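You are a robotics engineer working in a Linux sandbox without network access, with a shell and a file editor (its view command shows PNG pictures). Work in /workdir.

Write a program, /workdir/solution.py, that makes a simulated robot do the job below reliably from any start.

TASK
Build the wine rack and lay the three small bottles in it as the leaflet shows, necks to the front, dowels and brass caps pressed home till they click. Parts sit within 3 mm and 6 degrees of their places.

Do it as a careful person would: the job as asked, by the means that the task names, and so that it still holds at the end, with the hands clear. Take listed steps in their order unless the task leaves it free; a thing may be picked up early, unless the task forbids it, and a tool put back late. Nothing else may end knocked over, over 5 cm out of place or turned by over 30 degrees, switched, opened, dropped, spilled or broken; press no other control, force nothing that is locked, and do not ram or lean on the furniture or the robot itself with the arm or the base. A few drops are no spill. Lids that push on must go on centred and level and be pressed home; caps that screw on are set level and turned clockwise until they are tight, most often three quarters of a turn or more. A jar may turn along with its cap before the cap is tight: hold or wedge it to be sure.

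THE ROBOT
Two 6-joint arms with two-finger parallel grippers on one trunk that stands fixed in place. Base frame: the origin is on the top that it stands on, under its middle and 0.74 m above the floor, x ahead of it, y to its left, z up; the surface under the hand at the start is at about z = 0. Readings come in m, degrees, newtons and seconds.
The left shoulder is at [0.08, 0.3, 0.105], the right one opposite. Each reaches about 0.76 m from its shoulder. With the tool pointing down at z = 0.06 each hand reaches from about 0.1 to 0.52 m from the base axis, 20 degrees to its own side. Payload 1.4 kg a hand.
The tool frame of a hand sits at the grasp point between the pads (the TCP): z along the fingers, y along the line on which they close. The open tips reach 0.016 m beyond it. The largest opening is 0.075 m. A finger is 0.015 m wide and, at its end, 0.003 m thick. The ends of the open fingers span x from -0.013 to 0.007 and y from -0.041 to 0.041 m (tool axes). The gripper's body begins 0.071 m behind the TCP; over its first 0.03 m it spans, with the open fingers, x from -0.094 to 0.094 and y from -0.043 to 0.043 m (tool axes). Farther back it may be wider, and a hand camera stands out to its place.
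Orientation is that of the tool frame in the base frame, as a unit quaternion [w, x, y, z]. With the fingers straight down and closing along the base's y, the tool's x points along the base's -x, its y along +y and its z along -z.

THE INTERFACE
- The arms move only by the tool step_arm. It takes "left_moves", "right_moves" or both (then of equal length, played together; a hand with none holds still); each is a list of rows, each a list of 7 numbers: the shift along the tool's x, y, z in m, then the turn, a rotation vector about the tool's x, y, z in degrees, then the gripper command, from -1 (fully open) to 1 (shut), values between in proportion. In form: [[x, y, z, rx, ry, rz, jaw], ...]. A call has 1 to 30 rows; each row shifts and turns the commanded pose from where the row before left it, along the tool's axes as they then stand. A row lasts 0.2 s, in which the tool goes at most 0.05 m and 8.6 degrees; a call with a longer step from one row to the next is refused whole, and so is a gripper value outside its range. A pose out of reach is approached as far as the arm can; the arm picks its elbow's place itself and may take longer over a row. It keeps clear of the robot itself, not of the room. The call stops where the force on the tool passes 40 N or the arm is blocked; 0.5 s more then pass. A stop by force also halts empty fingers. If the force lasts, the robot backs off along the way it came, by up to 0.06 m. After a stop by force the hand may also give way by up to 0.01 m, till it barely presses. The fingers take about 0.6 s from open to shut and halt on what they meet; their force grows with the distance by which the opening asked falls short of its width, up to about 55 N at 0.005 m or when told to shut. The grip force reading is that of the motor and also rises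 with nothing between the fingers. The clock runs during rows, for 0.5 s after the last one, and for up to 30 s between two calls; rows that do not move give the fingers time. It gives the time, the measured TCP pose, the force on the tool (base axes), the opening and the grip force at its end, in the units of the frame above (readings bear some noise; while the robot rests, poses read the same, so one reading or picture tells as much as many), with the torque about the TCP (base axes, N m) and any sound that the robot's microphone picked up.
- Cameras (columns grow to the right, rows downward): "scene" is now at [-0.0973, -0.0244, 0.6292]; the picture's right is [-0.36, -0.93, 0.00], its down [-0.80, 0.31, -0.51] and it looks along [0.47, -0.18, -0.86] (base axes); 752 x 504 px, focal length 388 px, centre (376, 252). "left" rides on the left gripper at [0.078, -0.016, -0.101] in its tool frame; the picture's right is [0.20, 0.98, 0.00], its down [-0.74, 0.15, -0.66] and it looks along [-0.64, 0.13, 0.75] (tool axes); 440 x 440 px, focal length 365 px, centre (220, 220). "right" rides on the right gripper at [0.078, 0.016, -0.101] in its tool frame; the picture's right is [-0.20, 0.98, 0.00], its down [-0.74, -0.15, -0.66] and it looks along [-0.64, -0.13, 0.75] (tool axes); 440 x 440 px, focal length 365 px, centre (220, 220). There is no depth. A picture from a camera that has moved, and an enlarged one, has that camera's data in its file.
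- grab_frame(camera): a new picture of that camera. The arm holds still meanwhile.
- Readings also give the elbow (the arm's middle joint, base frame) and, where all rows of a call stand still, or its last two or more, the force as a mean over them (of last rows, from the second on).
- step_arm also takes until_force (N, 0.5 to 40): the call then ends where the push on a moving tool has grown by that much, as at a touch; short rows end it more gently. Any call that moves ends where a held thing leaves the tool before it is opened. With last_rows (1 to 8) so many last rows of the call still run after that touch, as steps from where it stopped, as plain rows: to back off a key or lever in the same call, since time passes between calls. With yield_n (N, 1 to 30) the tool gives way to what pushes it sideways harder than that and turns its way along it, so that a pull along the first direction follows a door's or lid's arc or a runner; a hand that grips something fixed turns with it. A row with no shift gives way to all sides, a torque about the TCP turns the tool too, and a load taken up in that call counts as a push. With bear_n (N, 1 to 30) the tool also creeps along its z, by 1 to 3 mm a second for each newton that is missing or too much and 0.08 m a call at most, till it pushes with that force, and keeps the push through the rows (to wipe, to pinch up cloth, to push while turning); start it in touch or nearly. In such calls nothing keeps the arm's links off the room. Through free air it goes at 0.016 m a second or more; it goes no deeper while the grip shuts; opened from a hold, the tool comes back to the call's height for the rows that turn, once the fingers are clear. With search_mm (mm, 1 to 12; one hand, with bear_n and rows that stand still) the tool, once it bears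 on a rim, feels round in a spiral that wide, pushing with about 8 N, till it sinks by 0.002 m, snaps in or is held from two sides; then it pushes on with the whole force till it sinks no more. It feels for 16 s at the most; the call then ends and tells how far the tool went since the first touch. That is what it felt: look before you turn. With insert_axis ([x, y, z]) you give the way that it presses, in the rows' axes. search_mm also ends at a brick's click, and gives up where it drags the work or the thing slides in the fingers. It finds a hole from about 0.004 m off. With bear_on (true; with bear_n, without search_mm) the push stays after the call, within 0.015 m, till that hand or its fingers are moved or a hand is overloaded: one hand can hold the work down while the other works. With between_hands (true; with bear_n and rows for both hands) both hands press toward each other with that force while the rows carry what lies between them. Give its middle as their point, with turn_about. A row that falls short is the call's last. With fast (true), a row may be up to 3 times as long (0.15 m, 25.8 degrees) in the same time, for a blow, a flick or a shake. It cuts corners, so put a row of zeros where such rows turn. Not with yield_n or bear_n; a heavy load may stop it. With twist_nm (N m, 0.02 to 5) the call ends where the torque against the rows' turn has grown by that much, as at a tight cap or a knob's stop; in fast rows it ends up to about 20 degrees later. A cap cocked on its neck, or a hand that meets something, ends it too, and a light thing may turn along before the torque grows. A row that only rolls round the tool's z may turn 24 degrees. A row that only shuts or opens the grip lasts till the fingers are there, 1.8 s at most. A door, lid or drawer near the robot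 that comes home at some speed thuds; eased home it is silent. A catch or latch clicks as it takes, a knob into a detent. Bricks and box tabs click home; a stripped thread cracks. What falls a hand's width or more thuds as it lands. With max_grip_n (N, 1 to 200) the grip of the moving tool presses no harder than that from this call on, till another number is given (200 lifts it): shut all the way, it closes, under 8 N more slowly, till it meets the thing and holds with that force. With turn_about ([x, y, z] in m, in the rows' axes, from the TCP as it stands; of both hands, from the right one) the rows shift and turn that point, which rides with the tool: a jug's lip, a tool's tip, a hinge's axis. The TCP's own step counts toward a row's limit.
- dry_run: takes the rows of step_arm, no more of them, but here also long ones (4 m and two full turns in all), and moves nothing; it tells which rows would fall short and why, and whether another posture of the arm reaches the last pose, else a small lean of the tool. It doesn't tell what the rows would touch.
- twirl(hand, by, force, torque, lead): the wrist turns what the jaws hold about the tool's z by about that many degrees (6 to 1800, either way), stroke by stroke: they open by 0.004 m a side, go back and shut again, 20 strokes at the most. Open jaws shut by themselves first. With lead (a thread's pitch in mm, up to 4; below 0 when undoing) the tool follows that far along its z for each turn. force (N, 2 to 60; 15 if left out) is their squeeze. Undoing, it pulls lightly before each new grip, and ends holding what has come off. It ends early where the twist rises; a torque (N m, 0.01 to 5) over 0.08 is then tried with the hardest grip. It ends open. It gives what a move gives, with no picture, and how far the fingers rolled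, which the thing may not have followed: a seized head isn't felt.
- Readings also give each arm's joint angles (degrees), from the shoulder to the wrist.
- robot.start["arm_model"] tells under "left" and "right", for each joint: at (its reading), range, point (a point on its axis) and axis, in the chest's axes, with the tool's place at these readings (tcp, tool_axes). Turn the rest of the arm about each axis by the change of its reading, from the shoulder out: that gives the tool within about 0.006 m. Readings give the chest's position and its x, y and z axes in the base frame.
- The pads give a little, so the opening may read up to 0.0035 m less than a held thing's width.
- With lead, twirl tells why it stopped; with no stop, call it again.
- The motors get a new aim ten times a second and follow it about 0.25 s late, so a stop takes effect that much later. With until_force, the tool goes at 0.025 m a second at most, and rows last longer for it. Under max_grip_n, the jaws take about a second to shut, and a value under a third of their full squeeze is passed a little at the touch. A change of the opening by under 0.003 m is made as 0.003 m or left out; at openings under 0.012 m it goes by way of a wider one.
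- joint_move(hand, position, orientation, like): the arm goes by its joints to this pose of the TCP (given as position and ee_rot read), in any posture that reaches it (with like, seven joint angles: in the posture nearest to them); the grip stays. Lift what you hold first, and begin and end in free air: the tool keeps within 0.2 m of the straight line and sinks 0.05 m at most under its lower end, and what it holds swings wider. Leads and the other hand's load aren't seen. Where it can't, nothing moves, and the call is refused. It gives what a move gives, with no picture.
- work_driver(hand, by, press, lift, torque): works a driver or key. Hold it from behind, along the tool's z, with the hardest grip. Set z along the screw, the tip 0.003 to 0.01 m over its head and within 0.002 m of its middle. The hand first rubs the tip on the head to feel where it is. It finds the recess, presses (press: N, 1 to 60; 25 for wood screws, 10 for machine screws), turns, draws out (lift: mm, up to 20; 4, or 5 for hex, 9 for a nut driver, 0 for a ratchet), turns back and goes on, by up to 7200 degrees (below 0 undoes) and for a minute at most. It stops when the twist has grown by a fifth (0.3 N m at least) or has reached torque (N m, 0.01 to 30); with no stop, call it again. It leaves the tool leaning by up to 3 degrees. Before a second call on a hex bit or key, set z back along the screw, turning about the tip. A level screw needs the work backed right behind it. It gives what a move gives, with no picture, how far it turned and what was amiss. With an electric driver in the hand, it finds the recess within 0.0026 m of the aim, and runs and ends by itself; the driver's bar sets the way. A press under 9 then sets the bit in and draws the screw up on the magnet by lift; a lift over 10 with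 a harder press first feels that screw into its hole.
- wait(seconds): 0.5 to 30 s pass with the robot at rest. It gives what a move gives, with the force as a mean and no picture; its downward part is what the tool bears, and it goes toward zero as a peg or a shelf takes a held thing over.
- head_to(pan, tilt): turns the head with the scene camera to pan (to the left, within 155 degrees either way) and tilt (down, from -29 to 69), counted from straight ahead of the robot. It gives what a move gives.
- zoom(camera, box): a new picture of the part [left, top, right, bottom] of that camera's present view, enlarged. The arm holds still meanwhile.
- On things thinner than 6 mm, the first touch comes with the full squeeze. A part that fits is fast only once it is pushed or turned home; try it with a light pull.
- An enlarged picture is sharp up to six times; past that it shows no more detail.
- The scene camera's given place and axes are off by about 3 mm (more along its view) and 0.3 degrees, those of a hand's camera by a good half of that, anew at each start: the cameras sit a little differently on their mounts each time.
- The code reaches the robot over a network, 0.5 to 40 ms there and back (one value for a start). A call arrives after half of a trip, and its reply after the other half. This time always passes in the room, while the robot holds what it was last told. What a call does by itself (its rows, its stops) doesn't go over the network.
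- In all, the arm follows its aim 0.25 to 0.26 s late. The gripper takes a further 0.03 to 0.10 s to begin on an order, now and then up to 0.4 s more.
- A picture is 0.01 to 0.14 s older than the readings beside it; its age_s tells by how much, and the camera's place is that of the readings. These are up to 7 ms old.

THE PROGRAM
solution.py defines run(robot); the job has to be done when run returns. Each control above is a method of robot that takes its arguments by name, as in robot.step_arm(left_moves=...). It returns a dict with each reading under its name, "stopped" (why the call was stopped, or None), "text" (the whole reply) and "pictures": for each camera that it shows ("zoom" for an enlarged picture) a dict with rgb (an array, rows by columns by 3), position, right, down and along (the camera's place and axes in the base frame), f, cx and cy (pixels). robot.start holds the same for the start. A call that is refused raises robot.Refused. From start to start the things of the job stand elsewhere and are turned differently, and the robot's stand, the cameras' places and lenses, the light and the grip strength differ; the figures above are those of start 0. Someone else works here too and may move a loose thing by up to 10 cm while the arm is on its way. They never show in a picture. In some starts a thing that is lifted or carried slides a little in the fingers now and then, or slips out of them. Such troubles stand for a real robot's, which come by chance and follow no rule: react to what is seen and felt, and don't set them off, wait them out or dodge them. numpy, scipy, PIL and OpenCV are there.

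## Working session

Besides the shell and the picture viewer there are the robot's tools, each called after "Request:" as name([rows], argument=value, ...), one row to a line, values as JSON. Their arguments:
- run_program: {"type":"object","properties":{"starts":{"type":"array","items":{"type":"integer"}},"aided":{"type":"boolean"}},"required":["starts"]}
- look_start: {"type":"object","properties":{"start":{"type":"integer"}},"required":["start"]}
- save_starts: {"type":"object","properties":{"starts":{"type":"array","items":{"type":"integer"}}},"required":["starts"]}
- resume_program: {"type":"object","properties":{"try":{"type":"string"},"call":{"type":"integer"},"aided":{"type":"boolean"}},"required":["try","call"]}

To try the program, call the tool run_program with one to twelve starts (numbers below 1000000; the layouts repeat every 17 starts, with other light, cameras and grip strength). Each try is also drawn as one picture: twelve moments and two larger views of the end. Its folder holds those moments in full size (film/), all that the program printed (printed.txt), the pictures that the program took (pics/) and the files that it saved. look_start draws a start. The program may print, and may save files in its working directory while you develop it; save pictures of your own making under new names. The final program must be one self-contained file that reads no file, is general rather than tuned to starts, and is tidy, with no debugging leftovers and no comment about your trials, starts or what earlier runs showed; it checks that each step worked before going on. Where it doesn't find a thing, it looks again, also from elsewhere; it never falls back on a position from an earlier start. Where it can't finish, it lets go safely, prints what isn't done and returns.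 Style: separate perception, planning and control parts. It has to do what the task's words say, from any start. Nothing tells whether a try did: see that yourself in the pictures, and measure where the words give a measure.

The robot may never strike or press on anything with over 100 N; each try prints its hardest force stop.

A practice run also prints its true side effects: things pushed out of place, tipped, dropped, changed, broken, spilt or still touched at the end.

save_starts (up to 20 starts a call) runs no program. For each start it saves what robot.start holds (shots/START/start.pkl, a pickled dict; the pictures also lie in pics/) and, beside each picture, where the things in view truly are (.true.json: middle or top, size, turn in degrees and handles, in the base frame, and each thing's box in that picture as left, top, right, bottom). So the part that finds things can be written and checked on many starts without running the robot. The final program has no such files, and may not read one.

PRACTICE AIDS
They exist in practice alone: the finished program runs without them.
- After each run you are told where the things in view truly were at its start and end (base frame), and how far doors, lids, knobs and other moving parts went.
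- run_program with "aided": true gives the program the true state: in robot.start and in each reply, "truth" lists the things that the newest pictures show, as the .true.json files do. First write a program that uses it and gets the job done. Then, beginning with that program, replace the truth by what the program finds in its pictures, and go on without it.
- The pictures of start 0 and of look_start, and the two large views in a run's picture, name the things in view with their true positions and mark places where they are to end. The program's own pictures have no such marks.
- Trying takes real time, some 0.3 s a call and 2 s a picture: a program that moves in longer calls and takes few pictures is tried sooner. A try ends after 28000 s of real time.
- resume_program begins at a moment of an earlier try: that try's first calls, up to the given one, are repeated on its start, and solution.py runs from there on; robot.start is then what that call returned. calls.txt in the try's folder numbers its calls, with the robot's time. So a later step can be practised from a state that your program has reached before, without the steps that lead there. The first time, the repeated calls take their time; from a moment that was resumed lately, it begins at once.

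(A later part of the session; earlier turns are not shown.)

```bash
cd /workdir; sed -n 280,321p src/55_bench*; sed -n 1,45p src/80_skills*; cat src/70_arm*
```

```text
            for part in filterfalse(explained.__contains__, self.known()):
                explained.append(part)
                search.explain(part.shape, part.pose, self.covers(camera, [part]))
                if part.kind in ["leaflet", *BOTTLES]:
                    search.block(part.shape, part.pose)

        if not self.lost():
            return
        search, explained = Search(view, self.cameras[camera].pose, self.ground, leniency), []
        explain()
        for kinds, least in SEARCH_ORDER:
            trials = [(kind, *trial) for kind in kinds if self.lost(kind)
                      for trial in self.trials(search, view, camera, kind)]
            merits = [merit(kind, T, board)[0] + 0.1 * bool(board) + 0.05 * T[2, 2] for kind, T, board in trials]
            for index in np.argsort(merits)[::-1]:
                kind = trials[index][0]
                if merits[index] > 0.7 * least and self.lost(kind):
                    fit, match = merit(*trials[index])
                    if fit > least:
                        self.accept(match)
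                        self.find(self.lost(kind)[0])
                        explain()

    def review(self, view, camera, insist):
        """Drops the parts that a picture does not show where they were, and searches it for all that are lost."""
        for _ in range(2):
            self.plinth.doubt(spread([3, 3, 0], [0, 0, 1.5]))
            support = self.look(view, camera)
            adrift = self.plinth.state == "lost" or support.get(self.plinth, 1) < SEEN
            for part in self.known():
                least = {"loose": SEEN, "fitted": GONE}.get(part.state, 0)
                absurd = part.state == "loose" and not part.upright and self.overlaps(part)
                if (absurd or support.get(part, 1) < least) and not (adrift and part.parent is self.plinth):
                    self.lose(part)
            self.search(view, camera)
            if insist or any(part.shape.reach > 50 * MM for part in self.lost()):
                self.search(view, camera, 1.6)
            if not adrift or all(part.parent is not self.plinth for part in self.parts):
                break
        self.refuted, self.stale = [(kind, spot, 0.8 * weight) for kind, spot, weight in self.refuted], False


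# ======================================================================================
# Control: picking, carrying, fitting and dragging, each checked by look or feel
# ======================================================================================

class Skills:
    """What the hands can do with the parts."""

    def __init__(self, robot, bench):
        self.bench = bench
        self.arms = {hand: Arm(robot, hand, bench.linkages[hand]) for hand in SIDE}
        self.eyes = Eyes(robot, bench, self.arms)

    def travel(self, arm, angles, gap=None):
        """Takes an arm through free air to these angles, with the other one parked."""
        for other in self.arms.values():
            if other is not arm and not other.parked:
                self.go(other, PARKED[other.hand])
        self.go(arm, angles, gap)

    def go(self, arm, angles, gap=None):
        """Takes an arm to these angles; its fingers close up above the start, or open above the goal."""
        load = np.zeros((0, 3)) if arm.load is None else apply(arm.load.offset, arm.load.shape.skin)
        gap = arm.gap if gap is None else gap
        legs = Planner(self.bench).way(arm.hand, arm.angles, angles, arm.gap, gap, load)
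        if legs is None:
            raise Missed("no free way")
        arm.anchor()
        if abs(gap - arm.gap) > 2 * MM:
            first = 1 if gap < arm.gap else 2
            arm.sweep(legs[:first])
            arm.open(gap)
            legs = legs[first:]
        arm.sweep(legs)
        self.feel(arm)

    def feel(self, arm):
        """Checks that the fingers still hold their load."""
        if arm.load and abs(arm.gap - arm.width) > 3 * MM:
            part, arm.load, arm.weight = arm.load, None, 0.0
            self.bench.lose(part)
            raise Missed(f"the {part.kind} slipped out")

    def see(self, camera, parts=(), points=None, slide=None):
        """Takes in a picture, in which a load may have slid; it has to show these parts near their known places."""
        view = self.eyes.shot(camera, points)
# ======================================================================================
# Control: one arm, with its joints' friction and play made up for
# ======================================================================================

class Missed(Exception):
    """A step did not go as it should have."""


def eased(count):
    """Shares of a way for count rows, gentle at both ends."""
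    speed = np.minimum(np.minimum(np.arange(count) + 0.6, np.arange(count)[::-1] + 0.4), 2.6)
    return np.cumsum(speed) / speed.sum()


def jaw_for(gap):
    return float(np.clip(1 - 2 * gap / FULL_GAP, -1, 1))


class Arm:
    """Moves one arm through link angles; the command leads each joint by what its friction and play take."""
    STIFFNESS = np.array([80, 80, 80, 10, 10, 10])
    PLAY = np.array([0.2, 0.04, 0.04, 0.06, 0.1, 0.1]) * DEG
    STRAIN = np.array([1, 1, 1, 1.5, 1.5, 1.5]) * DEG
    SLACK = np.array([0.08, 0.08, 0.08, 0.12, 0.12, 0.15]) * DEG

    def __init__(self, robot, hand, linkage):
        self.robot, self.hand, self.linkage = robot, hand, linkage
        self.jaw, self.squeeze, self.clicked = -1.0, 200, False
        self.load, self.width, self.weight = None, 0.0, 0.0
        self.bias, self.way = np.zeros(6), np.zeros(6)
        self.stiction = np.array([0.47, 0.55, 0.55, 0.5, 0.62, 0.7]) * DEG
        self.read(robot.start)
        self.command, self.anchored = self.motors.copy(), False

    @property
    def angles(self):
        return self.linkage.angles

    @property
    def tool(self):
        return self.linkage.pose

    @property
    def parked(self):
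        return np.abs(self.angles - PARKED[self.hand]).max() < 5 * DEG

    def read(self, reply, before=None):
        w, *xyz = reply[self.hand + "_ee_rot"]
        self.gap, self.motors = reply[self.hand + "_finger_gap"], np.delete(reply[self.hand + "_joint angles"], 2) * DEG
        self.clicked |= any(line.startswith("heard") and ("snap" in line or "click" in line)
                            for line in reply["text"].splitlines())
        self.sense(pose(Rotation.from_quat([*xyz, w]).as_matrix(), reply[self.hand + "_position"]), before)

    def sense(self, reading, before=None):
        """Takes the joints from a reading of the tool's pose; within their play the links stay where they were."""
        angles = inverse(self.hand, reading)
        self.reading, self.motors = reading, self.motors if angles is None else angles
        before = next(a for a in (before, self.angles, self.motors) if a is not None)
        self.linkage.update(np.clip(before, self.motors - self.PLAY, self.motors + self.PLAY), self.gap)

    def effects(self, points, angles):
        """How points that ride with the tool (three rows each) and then its turn follow the joints."""
        T, joints, axes = forward(self.hand, angles)
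        return np.concatenate([np.cross(axes, p - joints).T for p in apply(T, points)] + [axes.T])

    def give(self, point, wrench, angles):
        """How far the commands must lead the joints for a force at a point of the tool and a torque (room axes)."""
        return self.effects([point], angles).T @ wrench / self.STIFFNESS

    def lags(self, angles):
        """How far the commands lead the motors to carry the load, and how much farther to move them."""
        droop = self.give(np.zeros(3), self.weight * np.eye(6)[2], angles)
        borne = np.abs(weight_torques(self.hand, angles) / self.STIFFNESS - droop)
        return self.bias + droop, self.stiction + 0.12 * borne

    def anchor(self):
        """Sets the robot's own commanded pose, which the rows build on, to the one kept here."""
        T = forward(self.hand, self.command)[0]
        *xyz, w = Rotation.from_matrix(T[:3, :3]).as_quat()
        try:
            self.read(self.robot.joint_move(hand=self.hand, position=T[:3, 3].tolist(), orientation=[w, *xyz],
                                            like=np.insert(self.command / DEG, 2, 0).tolist()))
            self.anchored = True
        except self.robot.Refused:
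            self.anchored = False

    def send(self, commands, jaws=None, before=None):
        """Plays joint commands as rows."""
        if not self.anchored:
            self.anchor()
        rows, last = [], self.command
        for command, jaw in zip(commands, np.broadcast_to(self.jaw if jaws is None else jaws, len(commands))):
            command = np.clip(command, JOINT_LOW - DEG, JOINT_HIGH + DEG)
            for count in range(1, 200):
                poses = [forward(self.hand, last + (command - last) * k / count)[0] for k in range(count + 1)]
                steps = np.array([untwist(inv(A) @ B) for A, B in zip(poses, poses[1:])])
                if norm(steps[:, :3]).max() < 0.049 and norm(steps[:, 3:]).max() < 8.5 * DEG:
                    break
            rows += [([*step[:3], *step[3:] / DEG, float(jaw)], last + (command - last) * (k + 1) / count)
                     for k, step in enumerate(steps)]
            last = command
        for first in range(0, len(rows), 30):
            batch = rows[first:first + 30]
            reply = self.robot.step_arm(**{self.hand + "_moves": [row for row, _ in batch]}, max_grip_n=self.squeeze)
            self.command, self.jaw = batch[-1][1], batch[-1][0][6]
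            self.read(reply, before)
            if reply["stopped"] or "out of reach" in reply["text"]:
                self.command, self.anchored = self.motors + self.lags(self.angles)[0], False
                self.way = np.zeros(6)
                self.linkage.barred += [self.reading] * ("would meet" in reply["text"])
                raise Missed(reply["stopped"] or "the arm fell short")

    def lead(self, path):
        """The commands that take the links along a path of angles; a joint that creeps on keeps its lead."""
        commands, command, links = [], self.command.copy(), self.angles.copy()
        span, (droop, friction) = np.abs(np.array(path) - links).max(0), self.lags(links)
        taut = (span < 4 * DEG) & (self.way * (command - self.motors - droop) > friction - 0.5 * DEG)
        for target in path:
            error, (droop, friction) = target - links, self.lags(target)
            onward = error * self.way > 0
            moving = (np.abs(error) > self.SLACK) | onward
            self.way = np.where(moving, np.sign(error), self.way)
            fresh = target + droop + self.way * (friction + self.PLAY - 0.08 * DEG * (span < 0.8 * DEG))
            command = np.where(onward & taut, command + error, np.where(moving, fresh, command))
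            links = np.where(moving, target, links)
            commands.append(command)
        return commands

    def follow(self, path, free=True):
        """Follows a path of link angles; in free air the joints that moved show their lag."""
        start, motors, commands = self.angles, self.motors, self.lead(path)
        self.send(commands + commands[-1:], before=path[-5] if len(path) > 5 else start)
        if free:
            droop, friction = self.lags(self.angles)
            if np.abs(self.command - self.motors - droop - self.way * friction).max() > 1.2 * DEG:
                self.send(commands[-1:], before=self.angles)
            surplus = self.command - self.motors - droop - self.way * friction
            late = path[-1] - path[len(path) // 2 - 1]
            moved = (np.abs(self.motors - motors) > 0.5 * DEG) & (np.abs(late) > 0.3 * DEG)
            self.bias += 0.2 * moved * np.clip(surplus, -0.6 * DEG, 0.6 * DEG)
            self.stiction += 0.08 * moved * self.way * np.clip(surplus, -0.4 * DEG, 0.4 * DEG)

    def sweep(self, legs):
        """Goes along legs, each a list of link angles, straight in the joints and slowing between the legs."""
        path = [self.angles]
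        for leg in filter(None, legs):
            corners = np.array([path[-1], *leg])
            fine = [np.linspace(a, b, 4, endpoint=False) for a, b in zip(corners, corners[1:])]
            fine = np.concatenate([*fine, corners[-1:]])
            way = [forward(self.hand, angles)[0] for angles in fine]
            steps = np.array([untwist(inv(A) @ B) for A, B in zip(way, way[1:])])
            rows = np.r_[0, np.cumsum(np.maximum(norm(steps[:, :3]) / 0.04, norm(steps[:, 3:]) / (7 * DEG)) + 1e-6)]
            shares = eased(int(rows[-1] + min(rows[-1] + 1, 3)))
            path += list(np.transpose([np.interp(shares * rows[-1], rows, joint) for joint in fine.T]))
        if path[1:]:
            self.follow(path[1:])

    def reach(self, T):
        angles = self.linkage.solve(T)
        if joint_room(angles) < -1.5 * DEG:
            raise Missed("a pose is out of reach")
        return angles

    def straight(self, T, speed):
        """The link angles, row by row, of a straight way to the tool pose T."""
        start = self.tool
        step = untwist(inv(start) @ T)
        length = max(norm(step[:3]), 0.15 * norm(step[3:]), 0.35 * np.abs(self.reach(T) - self.angles)[:3].max())
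        rows = length / (0.2 * speed)
        return [self.reach(blend(start, T, k)) for k in eased(int(rows + min(rows + 1, 2)))]

    def glide(self, T, speed=0.06, free=True):
        self.follow(self.straight(T, speed), free)

    def arrive(self, T, within, free=True):
        """Glides to T and makes up for what is then missing, ever less strictly, unless something holds it back."""
        for attempt in range(6):
            error = untwist(inv(self.tool) @ T)
            if max(norm(error[:3]), 0.05 * norm(error[3:])) < within + 0.3 * MM * attempt:
                break
            droop, friction = self.lags(self.angles)
            if attempt and (np.abs(self.command - self.motors - droop) > friction + self.STRAIN).any():
                break
            self.glide(T, free=free and not attempt)

    def aim(self, T, points, within, landing=True, tries=5):
        """Trims the joints, the wrist's above all, till the points are right above their places at T.

        For a landing they are to be where the shoulder alone would lower them to these; gives its turn for that.
        """
        for attempt in range(tries + 1):
            error, G = self.reach(T) - self.angles, self.effects(points, self.angles)
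            heights = np.zeros(len(G), bool)
            heights[2:-3:3] = True
            down = G[:, 1] / G[heights, 1].mean() if landing else heights
            across = G - np.outer(down, G[heights].mean(0))
            across *= np.r_[np.tile([1, 1, 0.5], len(points)), [0.02] * 3][:, None]
            left = (across @ error).reshape(-1, 3)
            off = norm(left[:-1]).max()
            if off < within and norm(left[-1]) < 0.02 * 2 * DEG or attempt == tries:
                return (G[heights] @ error).mean() / G[heights, 1].mean(), off
            effort = np.array([0.2, 10, 0.35, 0.02, 0.02, 0.005]) * np.where(error * self.way < 0, 1.5, 1)
            change = np.linalg.lstsq(np.r_[across, np.diag(effort)], np.r_[left.ravel(), np.zeros(6)], rcond=None)[0]
            change[np.abs(change) < self.SLACK] = 0
            if change.any():
                self.follow([self.angles + change])

    def land(self, drop, depth):
        """Lowers the tool by this turn of the shoulder, then goes straight on by that depth."""
        touch = self.angles + drop * np.eye(6)[1]
        deep = self.reach(shift(z=-depth) @ self.linkage.at(touch))
        extra = np.eye(6)[1] * 0.3 * DEG
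        path = [*np.linspace(self.angles, touch + extra, 4)[1:], *np.linspace(touch + extra, deep + extra, 4)]
        self.follow(path, free=False)

    def push(self, T, point, force, rows=4):
        """Heads for T and presses down through a point of the tool, as the joints' springs need it."""
        give, (droop, friction) = self.give(point, -force * np.eye(6)[2], self.angles), self.lags(self.angles)
        goal = self.reach(T) + droop + give + friction * np.eye(6)[1]
        self.way = np.zeros(6)
        self.send([*np.linspace(self.command, goal, rows + 1)[1:], goal])

    def haul(self, T, point, wrench, speed):
        """Goes straight to T against a drag that takes this force through a point of the tool and this torque."""
        path = self.straight(T, speed)
        commands = [command + self.give(point, wrench, angles) for command, angles in zip(self.lead(path), path)]
        self.way = np.zeros(6)
        self.send([*np.linspace(self.command, commands[0], 4)[1:], *commands[1:], commands[-1]])

    def relax(self):
        """Stops pushing on anything."""
        still, self.way = self.motors + self.lags(self.angles)[0], np.zeros(6)
        self.send([(self.command + still) / 2, still])

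    def open(self, gap):
        self.send([self.command] * 3, jaw_for(gap))

    def close(self, force):
        self.squeeze = force
        self.send([self.command] * 3, 1.0)
```

```bash
cd /workdir; cat dev/hooks.py dev/mk.sh dev/ed.py dev/ev.sh; cat dev/th.py; cat dev/w5.py; sed -n '/^class Place/,/^def stances/p' src/20_models*
```

```text
# ---------------- development hooks ----------------
import pickle, time, os, sys, traceback, functools, glob
np.set_printoptions(precision=1, suppress=True, linewidth=200)
NAMES = {'limestone plinth': 'plinth', 'two bottle back rail': 'low back rail', 'two bottle neck rail': 'low neck rail', 'one bottle back rail': 'top back rail', 'one bottle neck rail': 'top neck rail', 'brass post cap': 'cap', 'rack post': 'post', 'beech dowel': 'dowel', 'small rose bottle': 'rose', 'small merlot bottle': 'merlot', 'small chardonnay bottle': 'chardonnay'}
class Dev:
    n = 0; t = 0; troubles = 0; robot = None; depth = 0; pics = 0; truth = []; log = None; job = None; heard = []
def say(*a):
    if Dev.log is None: Dev.log = open('dev.txt', 'a')
    print('%d %.0fs' % (Dev.n, Dev.t), ' ' * Dev.depth, *a, file=Dev.log); Dev.log.flush()
class Proxy:
    def __getattr__(self, name):
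        if name.startswith('__'): raise AttributeError(name)
        if name in ('start', 'Refused'): return getattr(Dev.robot, name)
        def call(**kw):
            r = getattr(Dev.robot, name)(**kw)
            Dev.n += 1; Dev.t = r.get('t', Dev.t); Dev.last = r if 't' in r else Dev.last
            if r.get('truth'): Dev.truth = r['truth']
            for l in r['text'].splitlines():
                if l.startswith('heard'): say('!!', l)
            if r.get('stopped'): say('!! stopped', r['stopped'])
            s = dict(r); s['pictures'] = {c: {k: v for k, v in p.items() if k != 'rgb'} for c, p in r.get('pictures', {}).items()}
            with open('log.pkl', 'ab') as f: pickle.dump((Dev.n, name, kw, s), f)
            return r
        return call
def pname(p): return p.kind.replace(' rail', '').replace(' ', '_') + (str([q for q in Dev.job.bench.parts if q.kind == p.kind].index(p)) if p.kind in ('dowel', 'post', 'cap') else '')
def short(a):
    if isinstance(a, Part): return pname(a) + str(np.round(a.middle * 1e3).astype(int))
    if isinstance(a, Hold): return 'hold(%s lean %d x %d z %d slack %.0f cost %.1f head %d roll %d)' % (a.hand, np.degrees(np.arctan2(a.grasp.tool[0, 2], -a.grasp.tool[2, 2])), a.grasp.tool[0, 3] * 1e3, a.grasp.tool[2, 3] * 1e3, a.slack * 1e3, a.cost, np.degrees(bearing(-a.tool[:, 0])), np.degrees(a.tool[2, 1]))
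    if isinstance(a, Arm): return a.hand
    if isinstance(a, Place): return 'place(%s %d %d)' % (a.kind, a.local[0, 3] * 1e3, a.local[1, 3] * 1e3)
    return ''
def trace(cls, name, after=None, quiet=False):
    f = getattr(cls, name)
    @functools.wraps(f)
    def g(self, *a, **k):
        if not quiet: say(name, *map(short, a))
        Dev.depth += 1
        try: r = f(self, *a, **k)
        except Missed as e:
            if not getattr(e, 'said', 0): say('** ', e); e.said = 1; Dev.troubles += 1
            raise
        finally: Dev.depth -= 1
        if after: say(' ' + name + ':', after(self, r, *a, **k))
        return r
    setattr(cls, name, g)
def rel(p):
    pl = Dev.job.bench.plinth; T = inv(pl.pose) @ p.pose
    return '%s at %s ax %s' % (pname(p), T[:3, 3] * 1e3, np.degrees(T[:2, 2]) if p.kind not in BOTTLES else np.degrees(T[[0, 2], 2])) + (' yaw %.1f' % np.degrees(wrap(bearing(T[:, 0]), np.pi)) if p.kind in RAILS else '')
def terr(p):
    c = [q for q in Dev.truth if NAMES.get(q['name']) == p.kind and norm(p.middle - q['centre']) < .02]
    return 'err %s' % ((p.middle - min(c, key=lambda q: norm(p.middle - q['centre']))['centre']) * 1e3) if c else ''
def state(arm):
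    return 'F %s gap %.1f ' % (np.array(Dev.last[arm.hand + '_force']), arm.gap * 1e3) + (rel(arm.load) + ' ' + terr(arm.load) if arm.load else 'tool %s' % (arm.tool[:3, 3] * 1e3))
def inhand(arm):
    T = inv(arm.load.offset); return 'inhand %s lean %.1f roll %.1f' % (T[:3, 3] * 1e3, np.degrees(np.arctan2(T[0, 2], -T[2, 2])), np.degrees(T[1, 2]))
_look = Bench.look
def look(self, view, camera, slide=None):
    before = {p: p.middle for p in self.known()}; t = time.process_time()
    if Dev.keep: pickle.dump((self, camera, slide, View(view.rgb, view.f, view.c, view.T)), open('look%03d.pkl' % Dev.n, 'wb'))
    s = _look(self, view, camera, slide); t = time.process_time() - t
    out = []
    for p, v in s.items():
        if p.kind == 'finger':
            if v < .5: out.append('fin %.2f' % v)
        elif p.state == 'held' or v < .6 or norm(p.middle - before[p]) > .001 or len(s) < 6:
            out.append('%s %.2f' % (pname(p), v) + (' d%s' % ((p.middle - before[p]) * 1e3) if norm(p.middle - before[p]) > .0005 else ''))
    say('look', camera, 'f%d n%d cpu%.1f' % (view.f, len(s), t), '|'.join(out))
    im = view.rgb.copy(); back = inv(self.cameras[camera].pose)
    parts = self.known() + (self.linkages[camera].fingers if camera in SIDE else [])
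    cov = [(a, back @ b, c) for a, b, c in self.covers(camera, parts)]; Ms = [(p.shape, back @ p.pose, 0.) for p in parts]
    for i, (sh, M, _) in enumerate(Ms):
        P = apply(M, sh.skin)
        if not (view.inside(view.pixels(P)) & (P[:, 2] > .02)).any(): continue
        X, D, W = visible_edges(view, sh, M, Ms[:i] + Ms[i + 1:] + cov, 4)
        for u in np.round(project_edges(view, M, X, D)[0]).astype(int): im[u[1], u[0]] = (0, 255, 255)
    cv2.imwrite('v%03d.jpg' % Dev.n, im[..., ::-1], [cv2.IMWRITE_JPEG_QUALITY, 93, cv2.IMWRITE_JPEG_SAMPLING_FACTOR, cv2.IMWRITE_JPEG_SAMPLING_FACTOR_444])
    return s
Bench.look = look
def errors(job):
    out = []
    for q in Dev.truth:
        c = job.bench.known(NAMES.get(q['name'], '?'))
        if c:
            p = min(c, key=lambda p: norm(p.middle - q['centre'])); e = (p.middle - q['centre']) * 1e3
            if norm(e) > 4: out.append('%s %s' % (pname(p), e))
    return ' '.join(out)
for n in ('grip', 'unload', 'put_down', 'thread', 'drag', 'lay', 'mend', 'nudge'): trace(Skills, n)
trace(Skills, 'true_up', lambda s, r, arm, *a: state(arm), True)
trace(Bench, 'refute'); trace(Skills, 'inspect', lambda s, r, p: short(p) + ' ' + terr(p))
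trace(Job, 'clear')
trace(Skills, 'fit', lambda s, r, arm, place: rel(place.part) + ' ' + terr(place.part) + ' plinth ' + terr(s.bench.plinth) if place.part else 'NOT PLACED')
trace(Skills, 'seat', lambda s, r, arm, *a: state(arm), True)
_refit = Bench.refit
def refit(self, view, camera, part):
    before = part.pose; r = _refit(self, view, camera, part); d = untwist(inv(before) @ part.pose)
    if norm(d) > 1e-9 or part.state != 'held': say('~~ refit', pname(part), part.state, '%.2f' % r, (part.pose - before)[:3, 3] * 1e3, np.degrees(d[3:]))
    return r
Bench.refit = refit
_see = Skills.see
def see(self, camera, *a, **k):
    try: return _see(self, camera, *a, **k)
    finally:
        if camera in SIDE and self.arms[camera].load: say('  ' + inhand(self.arms[camera]), terr(self.arms[camera].load))
Skills.see = see
trace(Skills, 'see', None, True); trace(Skills, 'go', None, True); trace(Skills, 'pick', None, True)
trace(Arm, 'close', lambda s, r, *a: state(s), True)
trace(Arm, 'land', lambda s, r, *a: state(s), True)
trace(Arm, 'push', lambda s, r, *a: '%.0f ' % a[2] + state(s), True)
trace(Arm, 'haul', lambda s, r, T, *a: 'miss %s %.1fdeg ' % ((T[:3, 3] - s.tool[:3, 3]) * 1e3, np.degrees(untwist(T @ inv(s.tool))[5])) + state(s), True)
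trace(Arm, 'aim', lambda s, r, *a, **k: 'off %.1f ' % (r[1] * 1e3) + state(s), True)
trace(Job, 'survey', lambda s, r: 'lost %s ' % [p.kind for p in s.bench.lost()] + errors(s))
trace(Job, 'tour', lambda s, r: ' '.join('%s off %s cam %s' % (h, np.degrees(s.bench.belief.mean[s.bench.linkages[h].offsets]), s.bench.belief.mean[s.bench.cameras[h].block][:3] * 1e3) for h in SIDE))
trace(Job, 'free_hands')
_advance = Job.advance
class Stop(Exception): pass
def advance(self):
    tried, self.tried, mishaps, self.mishaps = self.tried, {}, self.mishaps, None
    for v in self.eyes.lenses.values(): v.cache = {}; v.__dict__.pop('tone', None)
    with open('state%03d.pkl' % Dev.n, 'wb') as f: pickle.dump({'job': self, 'n': Dev.n}, f)
    self.tried, self.mishaps = tried, mishaps
    done = sum(bool(p.part) for s in self.bench.steps for p in s)
    say('== advance', done, 'cpu %.0f' % time.process_time(), errors(self))
    if done >= CFG.get('stop', 99) or Dev.troubles >= CFG.get('troubles', 99): raise Stop()
    if CFG.get('moves') and self.calibrated:
        if not hasattr(Dev, 'moves'):
            Dev.mrng = np.random.default_rng(int(abs(Dev.robot.start['pictures']['scene']['position'][1]) * 1e7)); Dev.moves = [(k, Dev.mrng.integers(a, b + 1)) for k, a, b in CFG['moves']]
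        for k, at in list(Dev.moves):
            if done >= at and not self.bench.stale and self.bench.known(k):
                Dev.moves.remove((k, at)); p = self.bench.known(k)[0]; d = Dev.mrng.uniform(.01, .07) * rot(EZ, Dev.mrng.uniform(0, 6.3)) @ EX; yaw = Dev.mrng.uniform(-12, 12)
                T = shift(*d) @ about(p.middle, yaw * DEG) @ p.pose; p.local = (inv(p.parent.pose) if p.parent else np.eye(4)) @ T @ inv(twist(self.bench.belief.mean[p.block]))
                say('DROP-MOVE', k, d * 1e3, '%.0f deg' % yaw)
    for p in self.fitted():
        if self.flaw(p) and p.mends < 2: say('?? flaw', self.flaw(p), rel(p.part), terr(p.part))
    return _advance(self)
Job.advance = advance
_sweep = Arm.sweep
def sweep(self, legs, *a, **k):
    """drop test: opens the jaws part way along a carry"""
    drops = CFG.get('drops')
    if drops and self.load and self.load.state == 'held':
        if not hasattr(Dev, 'rng'):
            Dev.rng = np.random.default_rng(int(abs(Dev.robot.start['pictures']['scene']['position'][0]) * 1e7)); Dev.plan = {kinds: n for kinds, n in drops}
        for kinds in Dev.plan:
            if any(s in self.load.kind for s in kinds.split()) and Dev.plan[kinds] > 0 and Dev.rng.random() < .6:
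                Dev.plan[kinds] -= 1; follow = self.follow
                def cut(path, **kw):
                    del self.follow; n = max(2, int(len(path) * Dev.rng.uniform(.15, .95))); cmds = self.lead(path)
                    say('DROP', short(self.load), 'at', apply(self.linkage.at(path[n - 1]) @ self.load.offset, self.load.shape.middle) * 1e3)
                    self.send(cmds + cmds[-1:], [self.jaw] * max(n - 1, 1) + [jaw_for(self.width + .02)] * (len(cmds) + 1 - max(n - 1, 1)))
                self.follow = cut; break
    return _sweep(self, legs, *a, **k)
Arm.sweep = sweep
trace(Job, 'advance', None, True)
class Unp(pickle.Unpickler):
    def find_class(self, m, n): return globals()[n] if n in globals() and isinstance(globals()[n], type) and not m.startswith(('numpy', 'scipy')) else super().find_class(m, n)
_run = run
def run(robot):
    Dev.robot, Dev.last, Dev.keep = robot, robot.start, CFG.get('keep')
    pickle.dump(dict(robot.start), open('start.pkl', 'wb'))
    if __name__ not in sys.modules or not hasattr(sys.modules[__name__], 'Job'):
        import types; m = types.ModuleType(__name__); m.__dict__.update(globals()); sys.modules[__name__] = m
    try:
        if robot.start.get('t', 1) > 0 and 'resume' in CFG:
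            d = Unp(open(CFG['resume'], 'rb')).load(); job = Dev.job = d['job']; Dev.n = d['n']
            job.tried = {p: [] for p in job.bench.parts}; job.mishaps = (Missed, robot.Refused)
            for p in job.bench.parts: p.shape = SHAPES[p.kind]
            for l in job.bench.linkages.values(): l.barred = getattr(l, 'barred', [])
            if 'exec' in CFG: exec(CFG['exec'], globals(), {'job': job})
            job.work(); job.report()
        else:
            init = Job.__init__
            def hooked(self, r): Dev.job = self; init(self, r)
            Job.__init__ = hooked
            _run(Proxy())
    except Stop: pass
    except Exception: say(traceback.format_exc()); print(traceback.format_exc()[-600:])
    job = Dev.job
    print('done', sum(bool(p.part) for s in job.bench.steps for p in s), 'troubles', Dev.troubles, 't', Dev.t, 'cpu %.0f' % time.process_time(), 'MB', __import__('resource').getrusage(0).ru_maxrss // 1024)
#!/bin/bash
# mk.sh 'dict(stop=4)' builds the dev solution; mk.sh final builds the clean one
cd /workdir
if [ "$1" = final ]; then cat src/[1-9]*.py > solution.py; else (cat src/[1-9]*.py dev/hooks.py; echo "CFG = ${1:-dict()}") > solution.py; fi
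python -m py_compile solution.py && echo built
import glob
def path(k): return glob.glob(f'/workdir/src/{k}_*.py')[0] if str(k).isdigit() else k
def sub(k, old, new, count=1):
    p=path(k);s=open(p).read(); assert s.count(old)==count,(p,old[:80],s.count(old)); open(p,'w').write(s.replace(old,new))
def between(k, a, b, new):
    p=path(k);s=open(p).read();i=s.index(a);j=s.index(b,i+1) if b else len(s);open(p,'w').write(s[:i]+new+s[j:])
#!/bin/bash
# ev.sh RUN from [to] : main events
awk -v a=${2:-0} -v b=${3:-9999} '$1>=a && $1<=b' /workdir/runs/$1/dev.txt | grep -E "clear|grip|nudge|\*\*|haul|put_down|refute|!!|~~|fit |mend|drag|\?\?|close:|DROP|unload${4:+|$4}" | sed -E 's/ +/ /g; s/cpu[0-9.]+ //' | cut -c1-160
"""threading statistics: th.py GLOB [kind filter]"""
import sys, glob, re, collections
import numpy as np
rows = collections.defaultdict(list)
for f in sorted(glob.glob('/workdir/runs/' + sys.argv[1] + '/dev.txt')):
    cur = None
    for l in open(f):
        t = re.sub(' +', ' ', l)
        if ' thread ' in t:
            kind = re.search(r'place\((.*?) -?\d', t).group(1); cur = dict(run=f.split('/')[-2], n=t.split()[0], ev=[], kind=kind); rows[kind.replace('back ', '').replace('neck ', '')].append(cur)
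        elif cur is not None:
            m = re.search(r'(land|push|seat|fit): (\d+ )?(?:F \[(.*?)\])?.*? at \[(.*?)\] ax \[(.*?)\]', t)
            if m:
                cur['ev'].append((m.group(1) + (m.group(2) or '').strip(), float(m.group(4).split()[2]), float(m.group(5).split()[0]), float(m.group(3).split()[2]) if m.group(3) else 0))
                if m.group(1) == 'fit': cur = None
            elif '**' in t: cur['ev'].append(('FAIL', 0, 0, 0)); cur = None
for kind, cs in rows.items():
    pat = collections.Counter(' '.join({'land': 'L', 'push3': 'p3', 'push7': 'p7', 'FAIL': 'X'}.get(e[0], '') for e in c['ev']).split().__repr__() for c in cs)
    print(kind, len(cs), [(k.replace("'", '').replace(', ', ' '), v) for k, v in pat.most_common(12)])
if len(sys.argv) > 2:
    for c in rows[sys.argv[2]]:
        names = [e[0] for e in c['ev']]
        if names.count('land') > 1 or 'push3' in names or 'push2' in names:
            print(c['run'], c['n'], ' '.join('%s:%.1f/%.1f' % (e[0].replace('land', 'L').replace('push', 'p'), e[1], e[2]) for e in c['ev'] if e[0] != 'seat')[:230])
import sys, glob, numpy as np
from replay import module
m = module(); DEG, MM = m.DEG, m.MM
for f in sorted(glob.glob('/tmp/refit_035_start567*.pkl')):
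    bench, view, camera, part = m.Unp(open(f, 'rb')).load()
    mean, cov = bench.belief.mean.copy(), bench.belief.cov.copy(); axes = part.parent.pose; P0 = part.pose
    out = []
    for s, swing in ((0, 0), (0.7, 0), (1.3, 0), (5, 0), (12, 0), (2.5, 5), (2.5, -5), (2.5, 10), (2.5, -10)):
        bench.belief.mean, bench.belief.cov = mean.copy(), cov.copy()
        bench.belief.mean[part.block] += m.adjoint(m.inv(part.pose) @ axes)[:, 4] * swing * DEG
        part.doubt(m.spread([s, 0.1, s], [0.2, 2 * s, 0.2]), axes)
        t = bench.match(view, camera, [part], [part]); d = m.untwist(m.inv(axes) @ part.linear(t.mean)[0] @ m.inv(P0) @ axes)
        out.append('%.2f (%.1f %.1f %.1f)' % (t.support[part], d[0] / MM, d[2] / MM, d[4] / DEG))
    print(f[-7:-4], *out, sep=' | ')
class Place:
    """A part's place in the plinth's frame (y points to the back), and the places of the pegs that it goes over."""

    def __init__(self, kind, x, y, z, pegs=()):
        self.kind, self.pegs, self.part, self.mends = kind, pegs, None, 0
        self.local = shift(x * MM, y * MM, z * MM) @ turn(EX, np.pi / 2 * (kind in BOTTLES))
        self.clicks = kind in ("dowel", "cap")
        self.mouths = np.array([(-95, 0, 0), (95, 0, 0)] if kind in RAILS else [(0, 0, 0)]) * MM
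        self.ends = self.mouths if kind in RAILS else np.outer((0, SHAPES[kind].length), EZ)

    def error(self, T):
        """How far the ends of a part at T in the plinth's frame are aside of their places, and how far above them."""
        orders = (1, -1) if self.kind in ["dowel", *RAILS] else (1,)
        off = min((apply(T, self.ends[::order]) - apply(self.local, self.ends) for order in orders),
                  key=lambda off: norm(off).sum())
        return norm(off[:, :2]).max(), off[:, 2].max()


def leaflet():
    """The steps of the leaflet, each a list of places."""
    dowels = [Place("dowel", x, y, 4) for x, y in CORNERS]
    posts = [Place("post", x, y, 36, [dowel]) for (x, y), dowel in zip(CORNERS, dowels)]
    return [dowels,
            [Place("low back rail", 0, 60, 16, dowels[:2]), Place("low neck rail", 0, -60, 16, dowels[2:])],
            [Place("rose", -37, 95, 50), Place("chardonnay", 37, 95, 50)],
            posts,
            [Place("top back rail", 0, 60, 86, posts[:2]), Place("top neck rail", 0, -60, 86, posts[2:])],
            [Place("cap", x, y, 106, [post]) for (x, y), post in zip(CORNERS, posts)],
            [Place("merlot", 0, 95, 120)]]


# The boards' seats for parts
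SLOTS = {"dowel": ("parts board", [shift(-123 * MM, y * MM, 11 * MM) for y in (-93, -31, 31, 93)]),
         **{kind: ("bottle board", [shift(135 * MM, y * MM, 43 * MM) @ turn(EY, -np.pi / 2) for y in (-80, 0, 80)])
            for kind in BOTTLES}}

# Colours against the table's (log brightness, red over green, green over blue), their spreads, and where they show (mm)
WOOD = (-0.15, 0.16, 0.33), (0.6, 0.11, 0.18)
CAPSULE = [(0, 0, z) for z in (162, 171, 180)]
LOOKS = {
    "leaflet": ((0.3, 0.01, 0.06), (0.3, 0.08, 0.13), [(0, y, z) for y in (-185, -40, 40, 185) for z in (20, 50)]),
    "parts board": (*WOOD, [(x, y, 9) for x in (-140, -95, -50) for y in (-115, -60, 0, 60, 115)]),
    "bottle board": (*WOOD, [(x, y, 9) for x in (-140, -95, -50) for y in (-115, -60, 0, 60, 115)]),
    "plinth": ((0.33, 0.01, 0.06), (0.22, 0.08, 0.13), [(x, y, 16) for x in (-105, 0, 105) for y in (-45, 0, 45)]),
    **{kind: ((-0.9, 0.3, 0.2), (0.65, 0.15, 0.22), [(x, 0, 9) for x in (-102, -65, 0, 65, 102)]) for kind in RAILS},
    "rose": ((0, 0.37, -0.13), (0.5, 0.15, 0.15), CAPSULE),
    "chardonnay": ((-0.14, 0.12, 1.0), (0.5, 0.12, 0.35), CAPSULE),
    "merlot": ((-0.85, 1.05, -0.13), (0.7, 0.35, 0.25), CAPSULE),
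    "cap": ((-0.7, 0.25, 1.0), (0.9, 0.22, 0.45), [(0, 0, z) for z in (2, 7, 12)]),
    "post": (*WOOD, [(0, 0, z) for z in (8, 25, 45, 75)]),
    "dowel": (*WOOD, [(0, 0, z) for z in (8, 24, 40)]),
}
BOTTLE_WEIGHT = 3.0
DRAG, DRAG_RADIUS = 8.0, 0.125
WORK_AREA = np.array([(-0.04, -0.66), (0.56, 0.46)])

SIDE = {"left": 1.0, "right": -1.0}
JOINT_LOW = np.array([-148, -88, 2, -88, 2, -118]) * DEG
JOINT_HIGH = np.array([173, 118, 175, 88, 178, 118]) * DEG
FINGER_SECTIONS = [(15.7, -5.85, 6.05, 0.1, 2.8), (-11.4, -29.4, 6.3, 0.8, 7.45), (-40, -51.4, 6.4, 2.7, 19.2),
                   (-48, -68, 6.5, 3, 25), (-56, -97, 6.5, 3, 26)]
FINGERS = {1: Loft(FINGER_SECTIONS, 2), -1: Loft([(z, a, b, -d, -c) for z, a, b, c, d in FINGER_SECTIONS], 2)}
PALM = Shape(np.array([[(-97, -42, -85), (7, 42, -54)], [(-72, -28, -140), (-16, 28, -85)]]) * MM)
HAND_CAMERA = Shape(np.array([[(68, -27, -124), (98, 27, -92)], [(-16, -20, -124), (80, 20, -110)]]) * MM)
ARM_PLATES = Shape(np.array([[(24, y - 100, 0), (96, y + 100, 20)] for y in (300, -300)]) * MM)
FULL_GAP = 75 * MM

# Joint angles in which an arm waits, and the right one's way from there out of the scene camera's sight
PARKED = {"left": np.array([-25, -20, 100, 70, 90, 0]) * DEG, "right": np.array([-30, -10, 90, 65, 90, 0]) * DEG}
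ASIDE = list(np.array([[-95, 0, 80, 60, 90, 0], [-95, 50, 30, 70, 90, 0]]) * DEG)


def forward(hand, q):
    """The tool's pose at joint angles q, with a point on each joint's axis and the axes."""
    s = SIDE[hand]
    points = np.insert([(60, 64), (80, 105), (80, 369), (325, 429), (325, 355), (325, 319.7)], 1, 300 * s, 1) * MM
    axes = np.array([-s * EZ, EY, EY, EY, s * EX, s * EZ])
    T = np.eye(4)
    for j, angle in enumerate(q - np.array([0, 0, 90, 90, 90, 0]) * DEG):
        R = rot(axes[j], angle)
        T = T @ pose(R, points[j] - R @ points[j])
        points[j], axes[j] = apply(T, points[j]), T[:3, :3] @ axes[j]
    return T @ pose(np.diag([-1.0, 1, -1]), (0.281, 0.3 * s, 0.1887)), points, axes


def inverse(hand, T):
    """The joint angles that put the tool at T, or None beyond the arm's length."""
    s = SIDE[hand]
    wrist = T[:3, 3] - 0.1663 * T[:3, 2] - 0.044 * T[:3, 0] - (0.06, 0.3 * s, 0.105)
    azimuth = bearing(wrist)
    R = rot(EZ, -azimuth) @ T[:3, :3]
    roll, pitch = np.arcsin(np.clip(R[1, 2], -1, 1)), np.arctan2(-R[0, 2], -R[2, 2])
    spin = bearing(-(rot(EY, pitch) @ rot(EX, roll)).T @ R[:, 0])
    r, h = np.hypot(wrist[0], wrist[1]) - 0.02 + 0.074 * np.sin(pitch), wrist[2] + 0.074 * np.cos(pitch)
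    upper, fore = 0.264, np.hypot(0.245, 0.06)
    c = (r * r + h * h - upper ** 2 - fore ** 2) / (2 * upper * fore)
    if abs(c) > 1:
        return None
    bend = np.arccos(c)
    shoulder = np.arctan2(r, h) - np.arctan2(fore * np.sin(bend), upper + fore * np.cos(bend))
    elbow = bend + np.arctan2(0.06, 0.245)
    return np.array([-s * azimuth, shoulder, elbow, pitch + np.pi - shoulder - elbow, np.pi / 2 + s * roll, s * spin])


def joint_room(q):
    return -np.inf if q is None else min((q - JOINT_LOW).min(), (JOINT_HIGH - q).min())


def weight_torques(hand, q):
    T, points, axes = forward(hand, q)
    gripper = apply(T, (-0.035, 0, -0.095))
    centres = np.array([points[0], points[1:3].mean(0), points[2:4].mean(0), points[4], points[5], gripper])
    weights = 9.81 * np.array([0, 1.2, 1.0, 0.45, 0.35, 0.6])
    return np.array([np.cross(weights[j:] @ (centres[j:] - points[j]), -EZ) @ axes[j] for j in range(6)])


def tool_turn(heading, lean):
    """The fingers point down and lean forward along the heading; the jaws close level."""
    return pose(rot(EZ, heading) @ rot(EY, -lean) @ np.diag([-1.0, 1, -1]))
```

```bash
cd /workdir; dev/ev.sh 035_start567 180 460 "land:|push:|thread|advance|seat:|aim:" | cut -c1-170 | head -150; ls runs/035_start567/state*
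```

```text
180 249s == advance 4 cpu 45 
180 249s grip low_back[314 123 19] hold(right lean 10 x 0 z 19 slack 9 cost 3.3 head 90 roll 0)
193 270s close: F [ 3.7 9.1 -0.3] gap 23.4 tool [314.1 121.4 26.8]
196 274s fit right place(low back rail 0 60)
199 280s thread right place(low back rail 0 60) 
206 286s aim: off 1.1 F [5.2 0.7 0.8] gap 23.4 low_back at [-1.6 59.5 58.5] ax [0.5 0.3] yaw 0.0 
207 288s land: F [-0.3 0.1 5.7] gap 23.4 low_back at [-2. 59.6 49. ] ax [-0.6 -1. ] yaw 0.2 
208 290s push: 3 F [-0.3 -0.9 5.4] gap 23.4 low_back at [-1.6 59.8 48.7] ax [-0.7 -1.1] yaw 0.2 
209 291s push: 7 F [0.3 1. 6.6] gap 23.4 low_back at [ 0.2 60.2 45.7] ax [-1.5 -1.4] yaw 0.2 
216 298s aim: off 2.2 F [ 2.7 0.9 -2. ] gap 23.4 low_back at [-0.6 60.9 62.3] ax [ 0.6 -0. ] yaw -0.1 
217 300s land: F [ 0.5 -1.2 4.3] gap 23.4 low_back at [-1.6 60.2 47.5] ax [-1. -1.3] yaw -0.1 
218 302s push: 3 F [-0.5 -0.9 3.8] gap 23.4 low_back at [-1.1 60.1 46. ] ax [-1.3 -1.4] yaw -0.1 
219 304s push: 7 F [1.3 0. 7.6] gap 23.4 low_back at [-0.1 60.9 44.1] ax [-1.7 -1.7] yaw -0.1 
221 307s push: 2 F [-2.9 -4.1 15.1] gap 23.4 low_back at [-2.5 59.3 30.8] ax [1.3 1.2] yaw -0.3 
222 309s push: 5 F [-6. -4.9 15.9] gap 23.4 low_back at [-2.3 59.4 30. ] ax [1.1 1. ] yaw -0.3 
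223 310s push: 9 F [-4.5 -2.6 19.5] gap 23.4 low_back at [-1.7 59.9 28.3] ax [0.7 0.7] yaw -0.3 
223 310s seat: F [-4.5 -2.6 19.5] gap 23.4 low_back at [-1.7 59.9 28.3] ax [0.7 0.7] yaw -0.3 
227 314s == advance 5 cpu 48 
227 314s ?? flaw is not fully down low_back at [ 0. 60.3 31.7] ax [0.1 0.5] yaw -0.4 
227 314s mend place(low back rail 0 60) hold(right lean 10 x 0 z 19 slack 9 cost 0.2 head -13 roll 0)
227 314s grip low_back[ 274 -196 42] hold(right lean 10 x 0 z 19 slack 9 cost 0.2 head -13 roll 0)
233 321s close: F [-1.5 -1.2 3.4] gap 23.4 tool [ 274.2 -196. 49.6]
234 321s ~~ refit low_back fitted 0.37 [0. 0. 0.] [0. 0. 0.]
234 321s ~~ refit low_back fitted 0.37 [0. 0. 0.] [0. 0. 0.]
234 321s refute low_back[ 274 -196 42]
234 321s ** the low back rail is not where it was
239 329s == advance 5 cpu 49 
239 329s ?? flaw is not fully down low_back at [-0. 60. 32.3] ax [0.3 0.5] yaw -0.5 
259 344s mend place(low back rail 0 60) hold(right lean 10 x 0 z 19 slack 9 cost 0.1 head -11 roll 0)
259 344s grip low_back[ 275 -197 43] hold(right lean 10 x 0 z 19 slack 9 cost 0.1 head -11 roll 0)
266 354s close: F [ 3.6 -1.5 4.3] gap 23.8 tool [ 274.5 -196.4 49.4]
267 354s ~~ refit low_back fitted 0.79 [ 1.9 -0.4 1.4] [ 0.1 7. -0.3]
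272 358s ~~ refit low_back fitted 0.22 [0. 0. 0.] [0. 0. 0.]
272 358s ~~ refit low_back fitted 0.22 [0. 0. 0.] [0. 0. 0.]
272 358s refute low_back[ 276 -195 44]
272 358s ** the low back rail is not where it was
277 366s == advance 5 cpu 53 
297 382s drag place(low back rail 0 60) hold(right lean 0 x 0 z 18 slack 9 cost 0.1 head -11 roll 0) 
297 382s grip low_back[ 275 -196 44] hold(right lean 0 x 0 z 18 slack 9 cost 0.1 head -11 roll 0)
303 390s close: F [-0.4 -0.1 3.9] gap 23.4 tool [ 275.2 -195.8 53.9]
304 392s haul: miss [26. 25.8 -9.6] -4.5deg F [-11.8 -3.8 2.6] gap 23.4 low_back at [-16.2 100.4 44. ] ax [-4.9 -7.7] yaw 29.0 
306 394s ~~ refit plinth loose 0.03 [0. 0. 0.] [0. 0. 0.]
306 394s refute plinth[ 259 -187 8]
306 394s ** the plinth is not where it was
311 401s == advance 5 cpu 56 
342 444s grip low_back[ 274 -240 22] hold(right lean 0 x 0 z 18 slack 9 cost 1.4 head 13 roll 9)
348 451s close: F [-0.2 1.6 5.1] gap 23.8 tool [ 272.9 -241.8 30.5]
350 453s fit right place(low back rail 0 60)
353 456s ~~ refit low_back held 0.86 [-0.3 0. -1.5] [-0.1 0.6 0.2]
353 456s thread right place(low back rail 0 60) 
359 461s aim: off 1.1 F [4.5 1.9 1. ] gap 23.4 low_back at [-2.3 62.5 56.6] ax [0.1 0.2] yaw -0.1 
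360 463s land: F [-2.2 -0.4 7.2] gap 23.4 low_back at [-3.9 60.7 50.7] ax [-0.2 0.2] yaw -0.0 
365 468s aim: off 0.8 F [6.7 0.9 1.1] gap 23.4 low_back at [-2.3 62.4 56.8] ax [ 0.3 -0.1] yaw 0.0 
366 470s land: F [-1.8 -1.4 7.2] gap 23.4 low_back at [-1.4 62.1 50.6] ax [-0.4 -0.7] yaw 0.4 
375 477s aim: off 1.3 F [5.7 3.3 1.3] gap 23.4 low_back at [-3. 63.6 58.7] ax [0.9 0.3] yaw -0.3 
376 479s land: F [-4.1 0.5 6.2] gap 23.4 low_back at [-1.4 64.2 50.2] ax [-0.7 -0.5] yaw -0.2 
383 485s aim: off 1.5 F [ 1.4 -0.4 -2.8] gap 23.4 low_back at [-3.7 61.1 61.6] ax [ 0.8 -0.1] yaw 0.0 
384 487s land: F [ 0.4 -1.4 9.2] gap 23.4 low_back at [-2.6 59.9 50.8] ax [-1.1 -1.2] yaw 0.3 
387 490s ~~ refit low_back held 0.92 [ 0.6 -0.2 -0.3] [-0. -1.8 0.1]
390 492s aim: off 0.3 F [6.2 3.5 1.6] gap 23.4 low_back at [-1.1 63. 57.4] ax [1.4 0.1] yaw 0.2 
391 494s land: F [-3.4 1.5 7.3] gap 23.4 low_back at [-0.4 63.2 49.7] ax [ 0.3 -0.4] yaw 0.2 
392 495s push: 3 F [-1.2 0. 7.1] gap 23.4 low_back at [-0.4 63.2 49.7] ax [ 0.3 -0.4] yaw 0.2 
393 497s push: 7 F [-2.1 -0.8 8.5] gap 23.4 low_back at [-0.9 63.5 49.2] ax [ 0.4 -0.5] yaw 0.2 
400 503s aim: off 1.4 F [-2.2 0.7 -4. ] gap 23.4 low_back at [-3.7 62.8 59.2] ax [0.4 0.5] yaw -0.1 
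401 505s land: F [ 2.2 1.4 10.2] gap 23.4 low_back at [-4.8 63. 50.8] ax [-0.8 -0.6] yaw -0.1 
409 511s aim: off 0.4 F [6.8 0.3 0.7] gap 23.4 low_back at [-1.6 61.4 56.5] ax [ 0.9 -0.2] yaw 0.1 
410 513s land: F [-2.3 -2.4 5.8] gap 23.4 low_back at [-0.6 61.8 49.6] ax [-0.2 -0.9] yaw 0.0 
411 515s push: 3 F [-2. -1.3 6.1] gap 23.4 low_back at [-0.5 61.9 49.5] ax [-0.2 -0.9] yaw 0.0 
412 516s push: 7 F [-2.5 -0.8 8.9] gap 23.4 low_back at [-0.8 62.3 48. ] ax [-0.3 -1.2] yaw 0.0 
417 521s aim: off 0.8 F [4.4 4. 0.6] gap 23.4 low_back at [-2.1 63.2 57.3] ax [0.6 0.6] yaw 0.1 
418 523s land: F [-0.6 2.4 7.8] gap 23.4 low_back at [-1.2 62.9 48.7] ax [-0.9 0.1] yaw 0.1 
419 525s push: 3 F [-2. 0.4 7.2] gap 23.4 low_back at [-1.2 62.9 48.6] ax [-0.9 0. ] yaw 0.1 
420 526s push: 7 F [-1.9 -1.1 8.4] gap 23.4 low_back at [-1.4 62.7 48. ] ax [-1. 0.] yaw 0.0 
421 527s ** the low back rail does not go in
423 530s put_down right 
426 535s ~~ refit low_back held 0.88 [-0. 0.9 -0.4] [ 0. -3. 0.1]
437 546s == advance 4 cpu 72 
456 565s grip low_back[150 1 10] hold(right lean 20 x 0 z 19 slack 9 cost 1.6 head 89 roll 0)
runs/035_start567/state001.pkl
runs/035_start567/state042.pkl
runs/035_start567/state068.pkl
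runs/035_start567/state094.pkl
runs/035_start567/state1004.pkl
runs/035_start567/state1030.pkl
runs/035_start567/state1053.pkl
runs/035_start567/state118.pkl
runs/035_start567/state147.pkl
runs/035_start567/state180.pkl
runs/035_start567/state227.pkl
runs/035_start567/state239.pkl
runs/035_start567/state277.pkl
runs/035_start567/state311.pkl
runs/035_start567/state437.pkl
runs/035_start567/state540.pkl
runs/035_start567/state583.pkl
runs/035_start567/state612.pkl
runs/035_start567/state641.pkl
runs/035_start567/state667.pkl
runs/035_start567/state690.pkl
runs/035_start567/state714.pkl
runs/035_start567/state741.pkl
runs/035_start567/state764.pkl
runs/035_start567/state790.pkl
runs/035_start567/state804.pkl
runs/035_start567/state865.pkl
runs/035_start567/state894.pkl
runs/035_start567/state918.pkl
runs/035_start567/state949.pkl
runs/035_start567/state972.pkl
```

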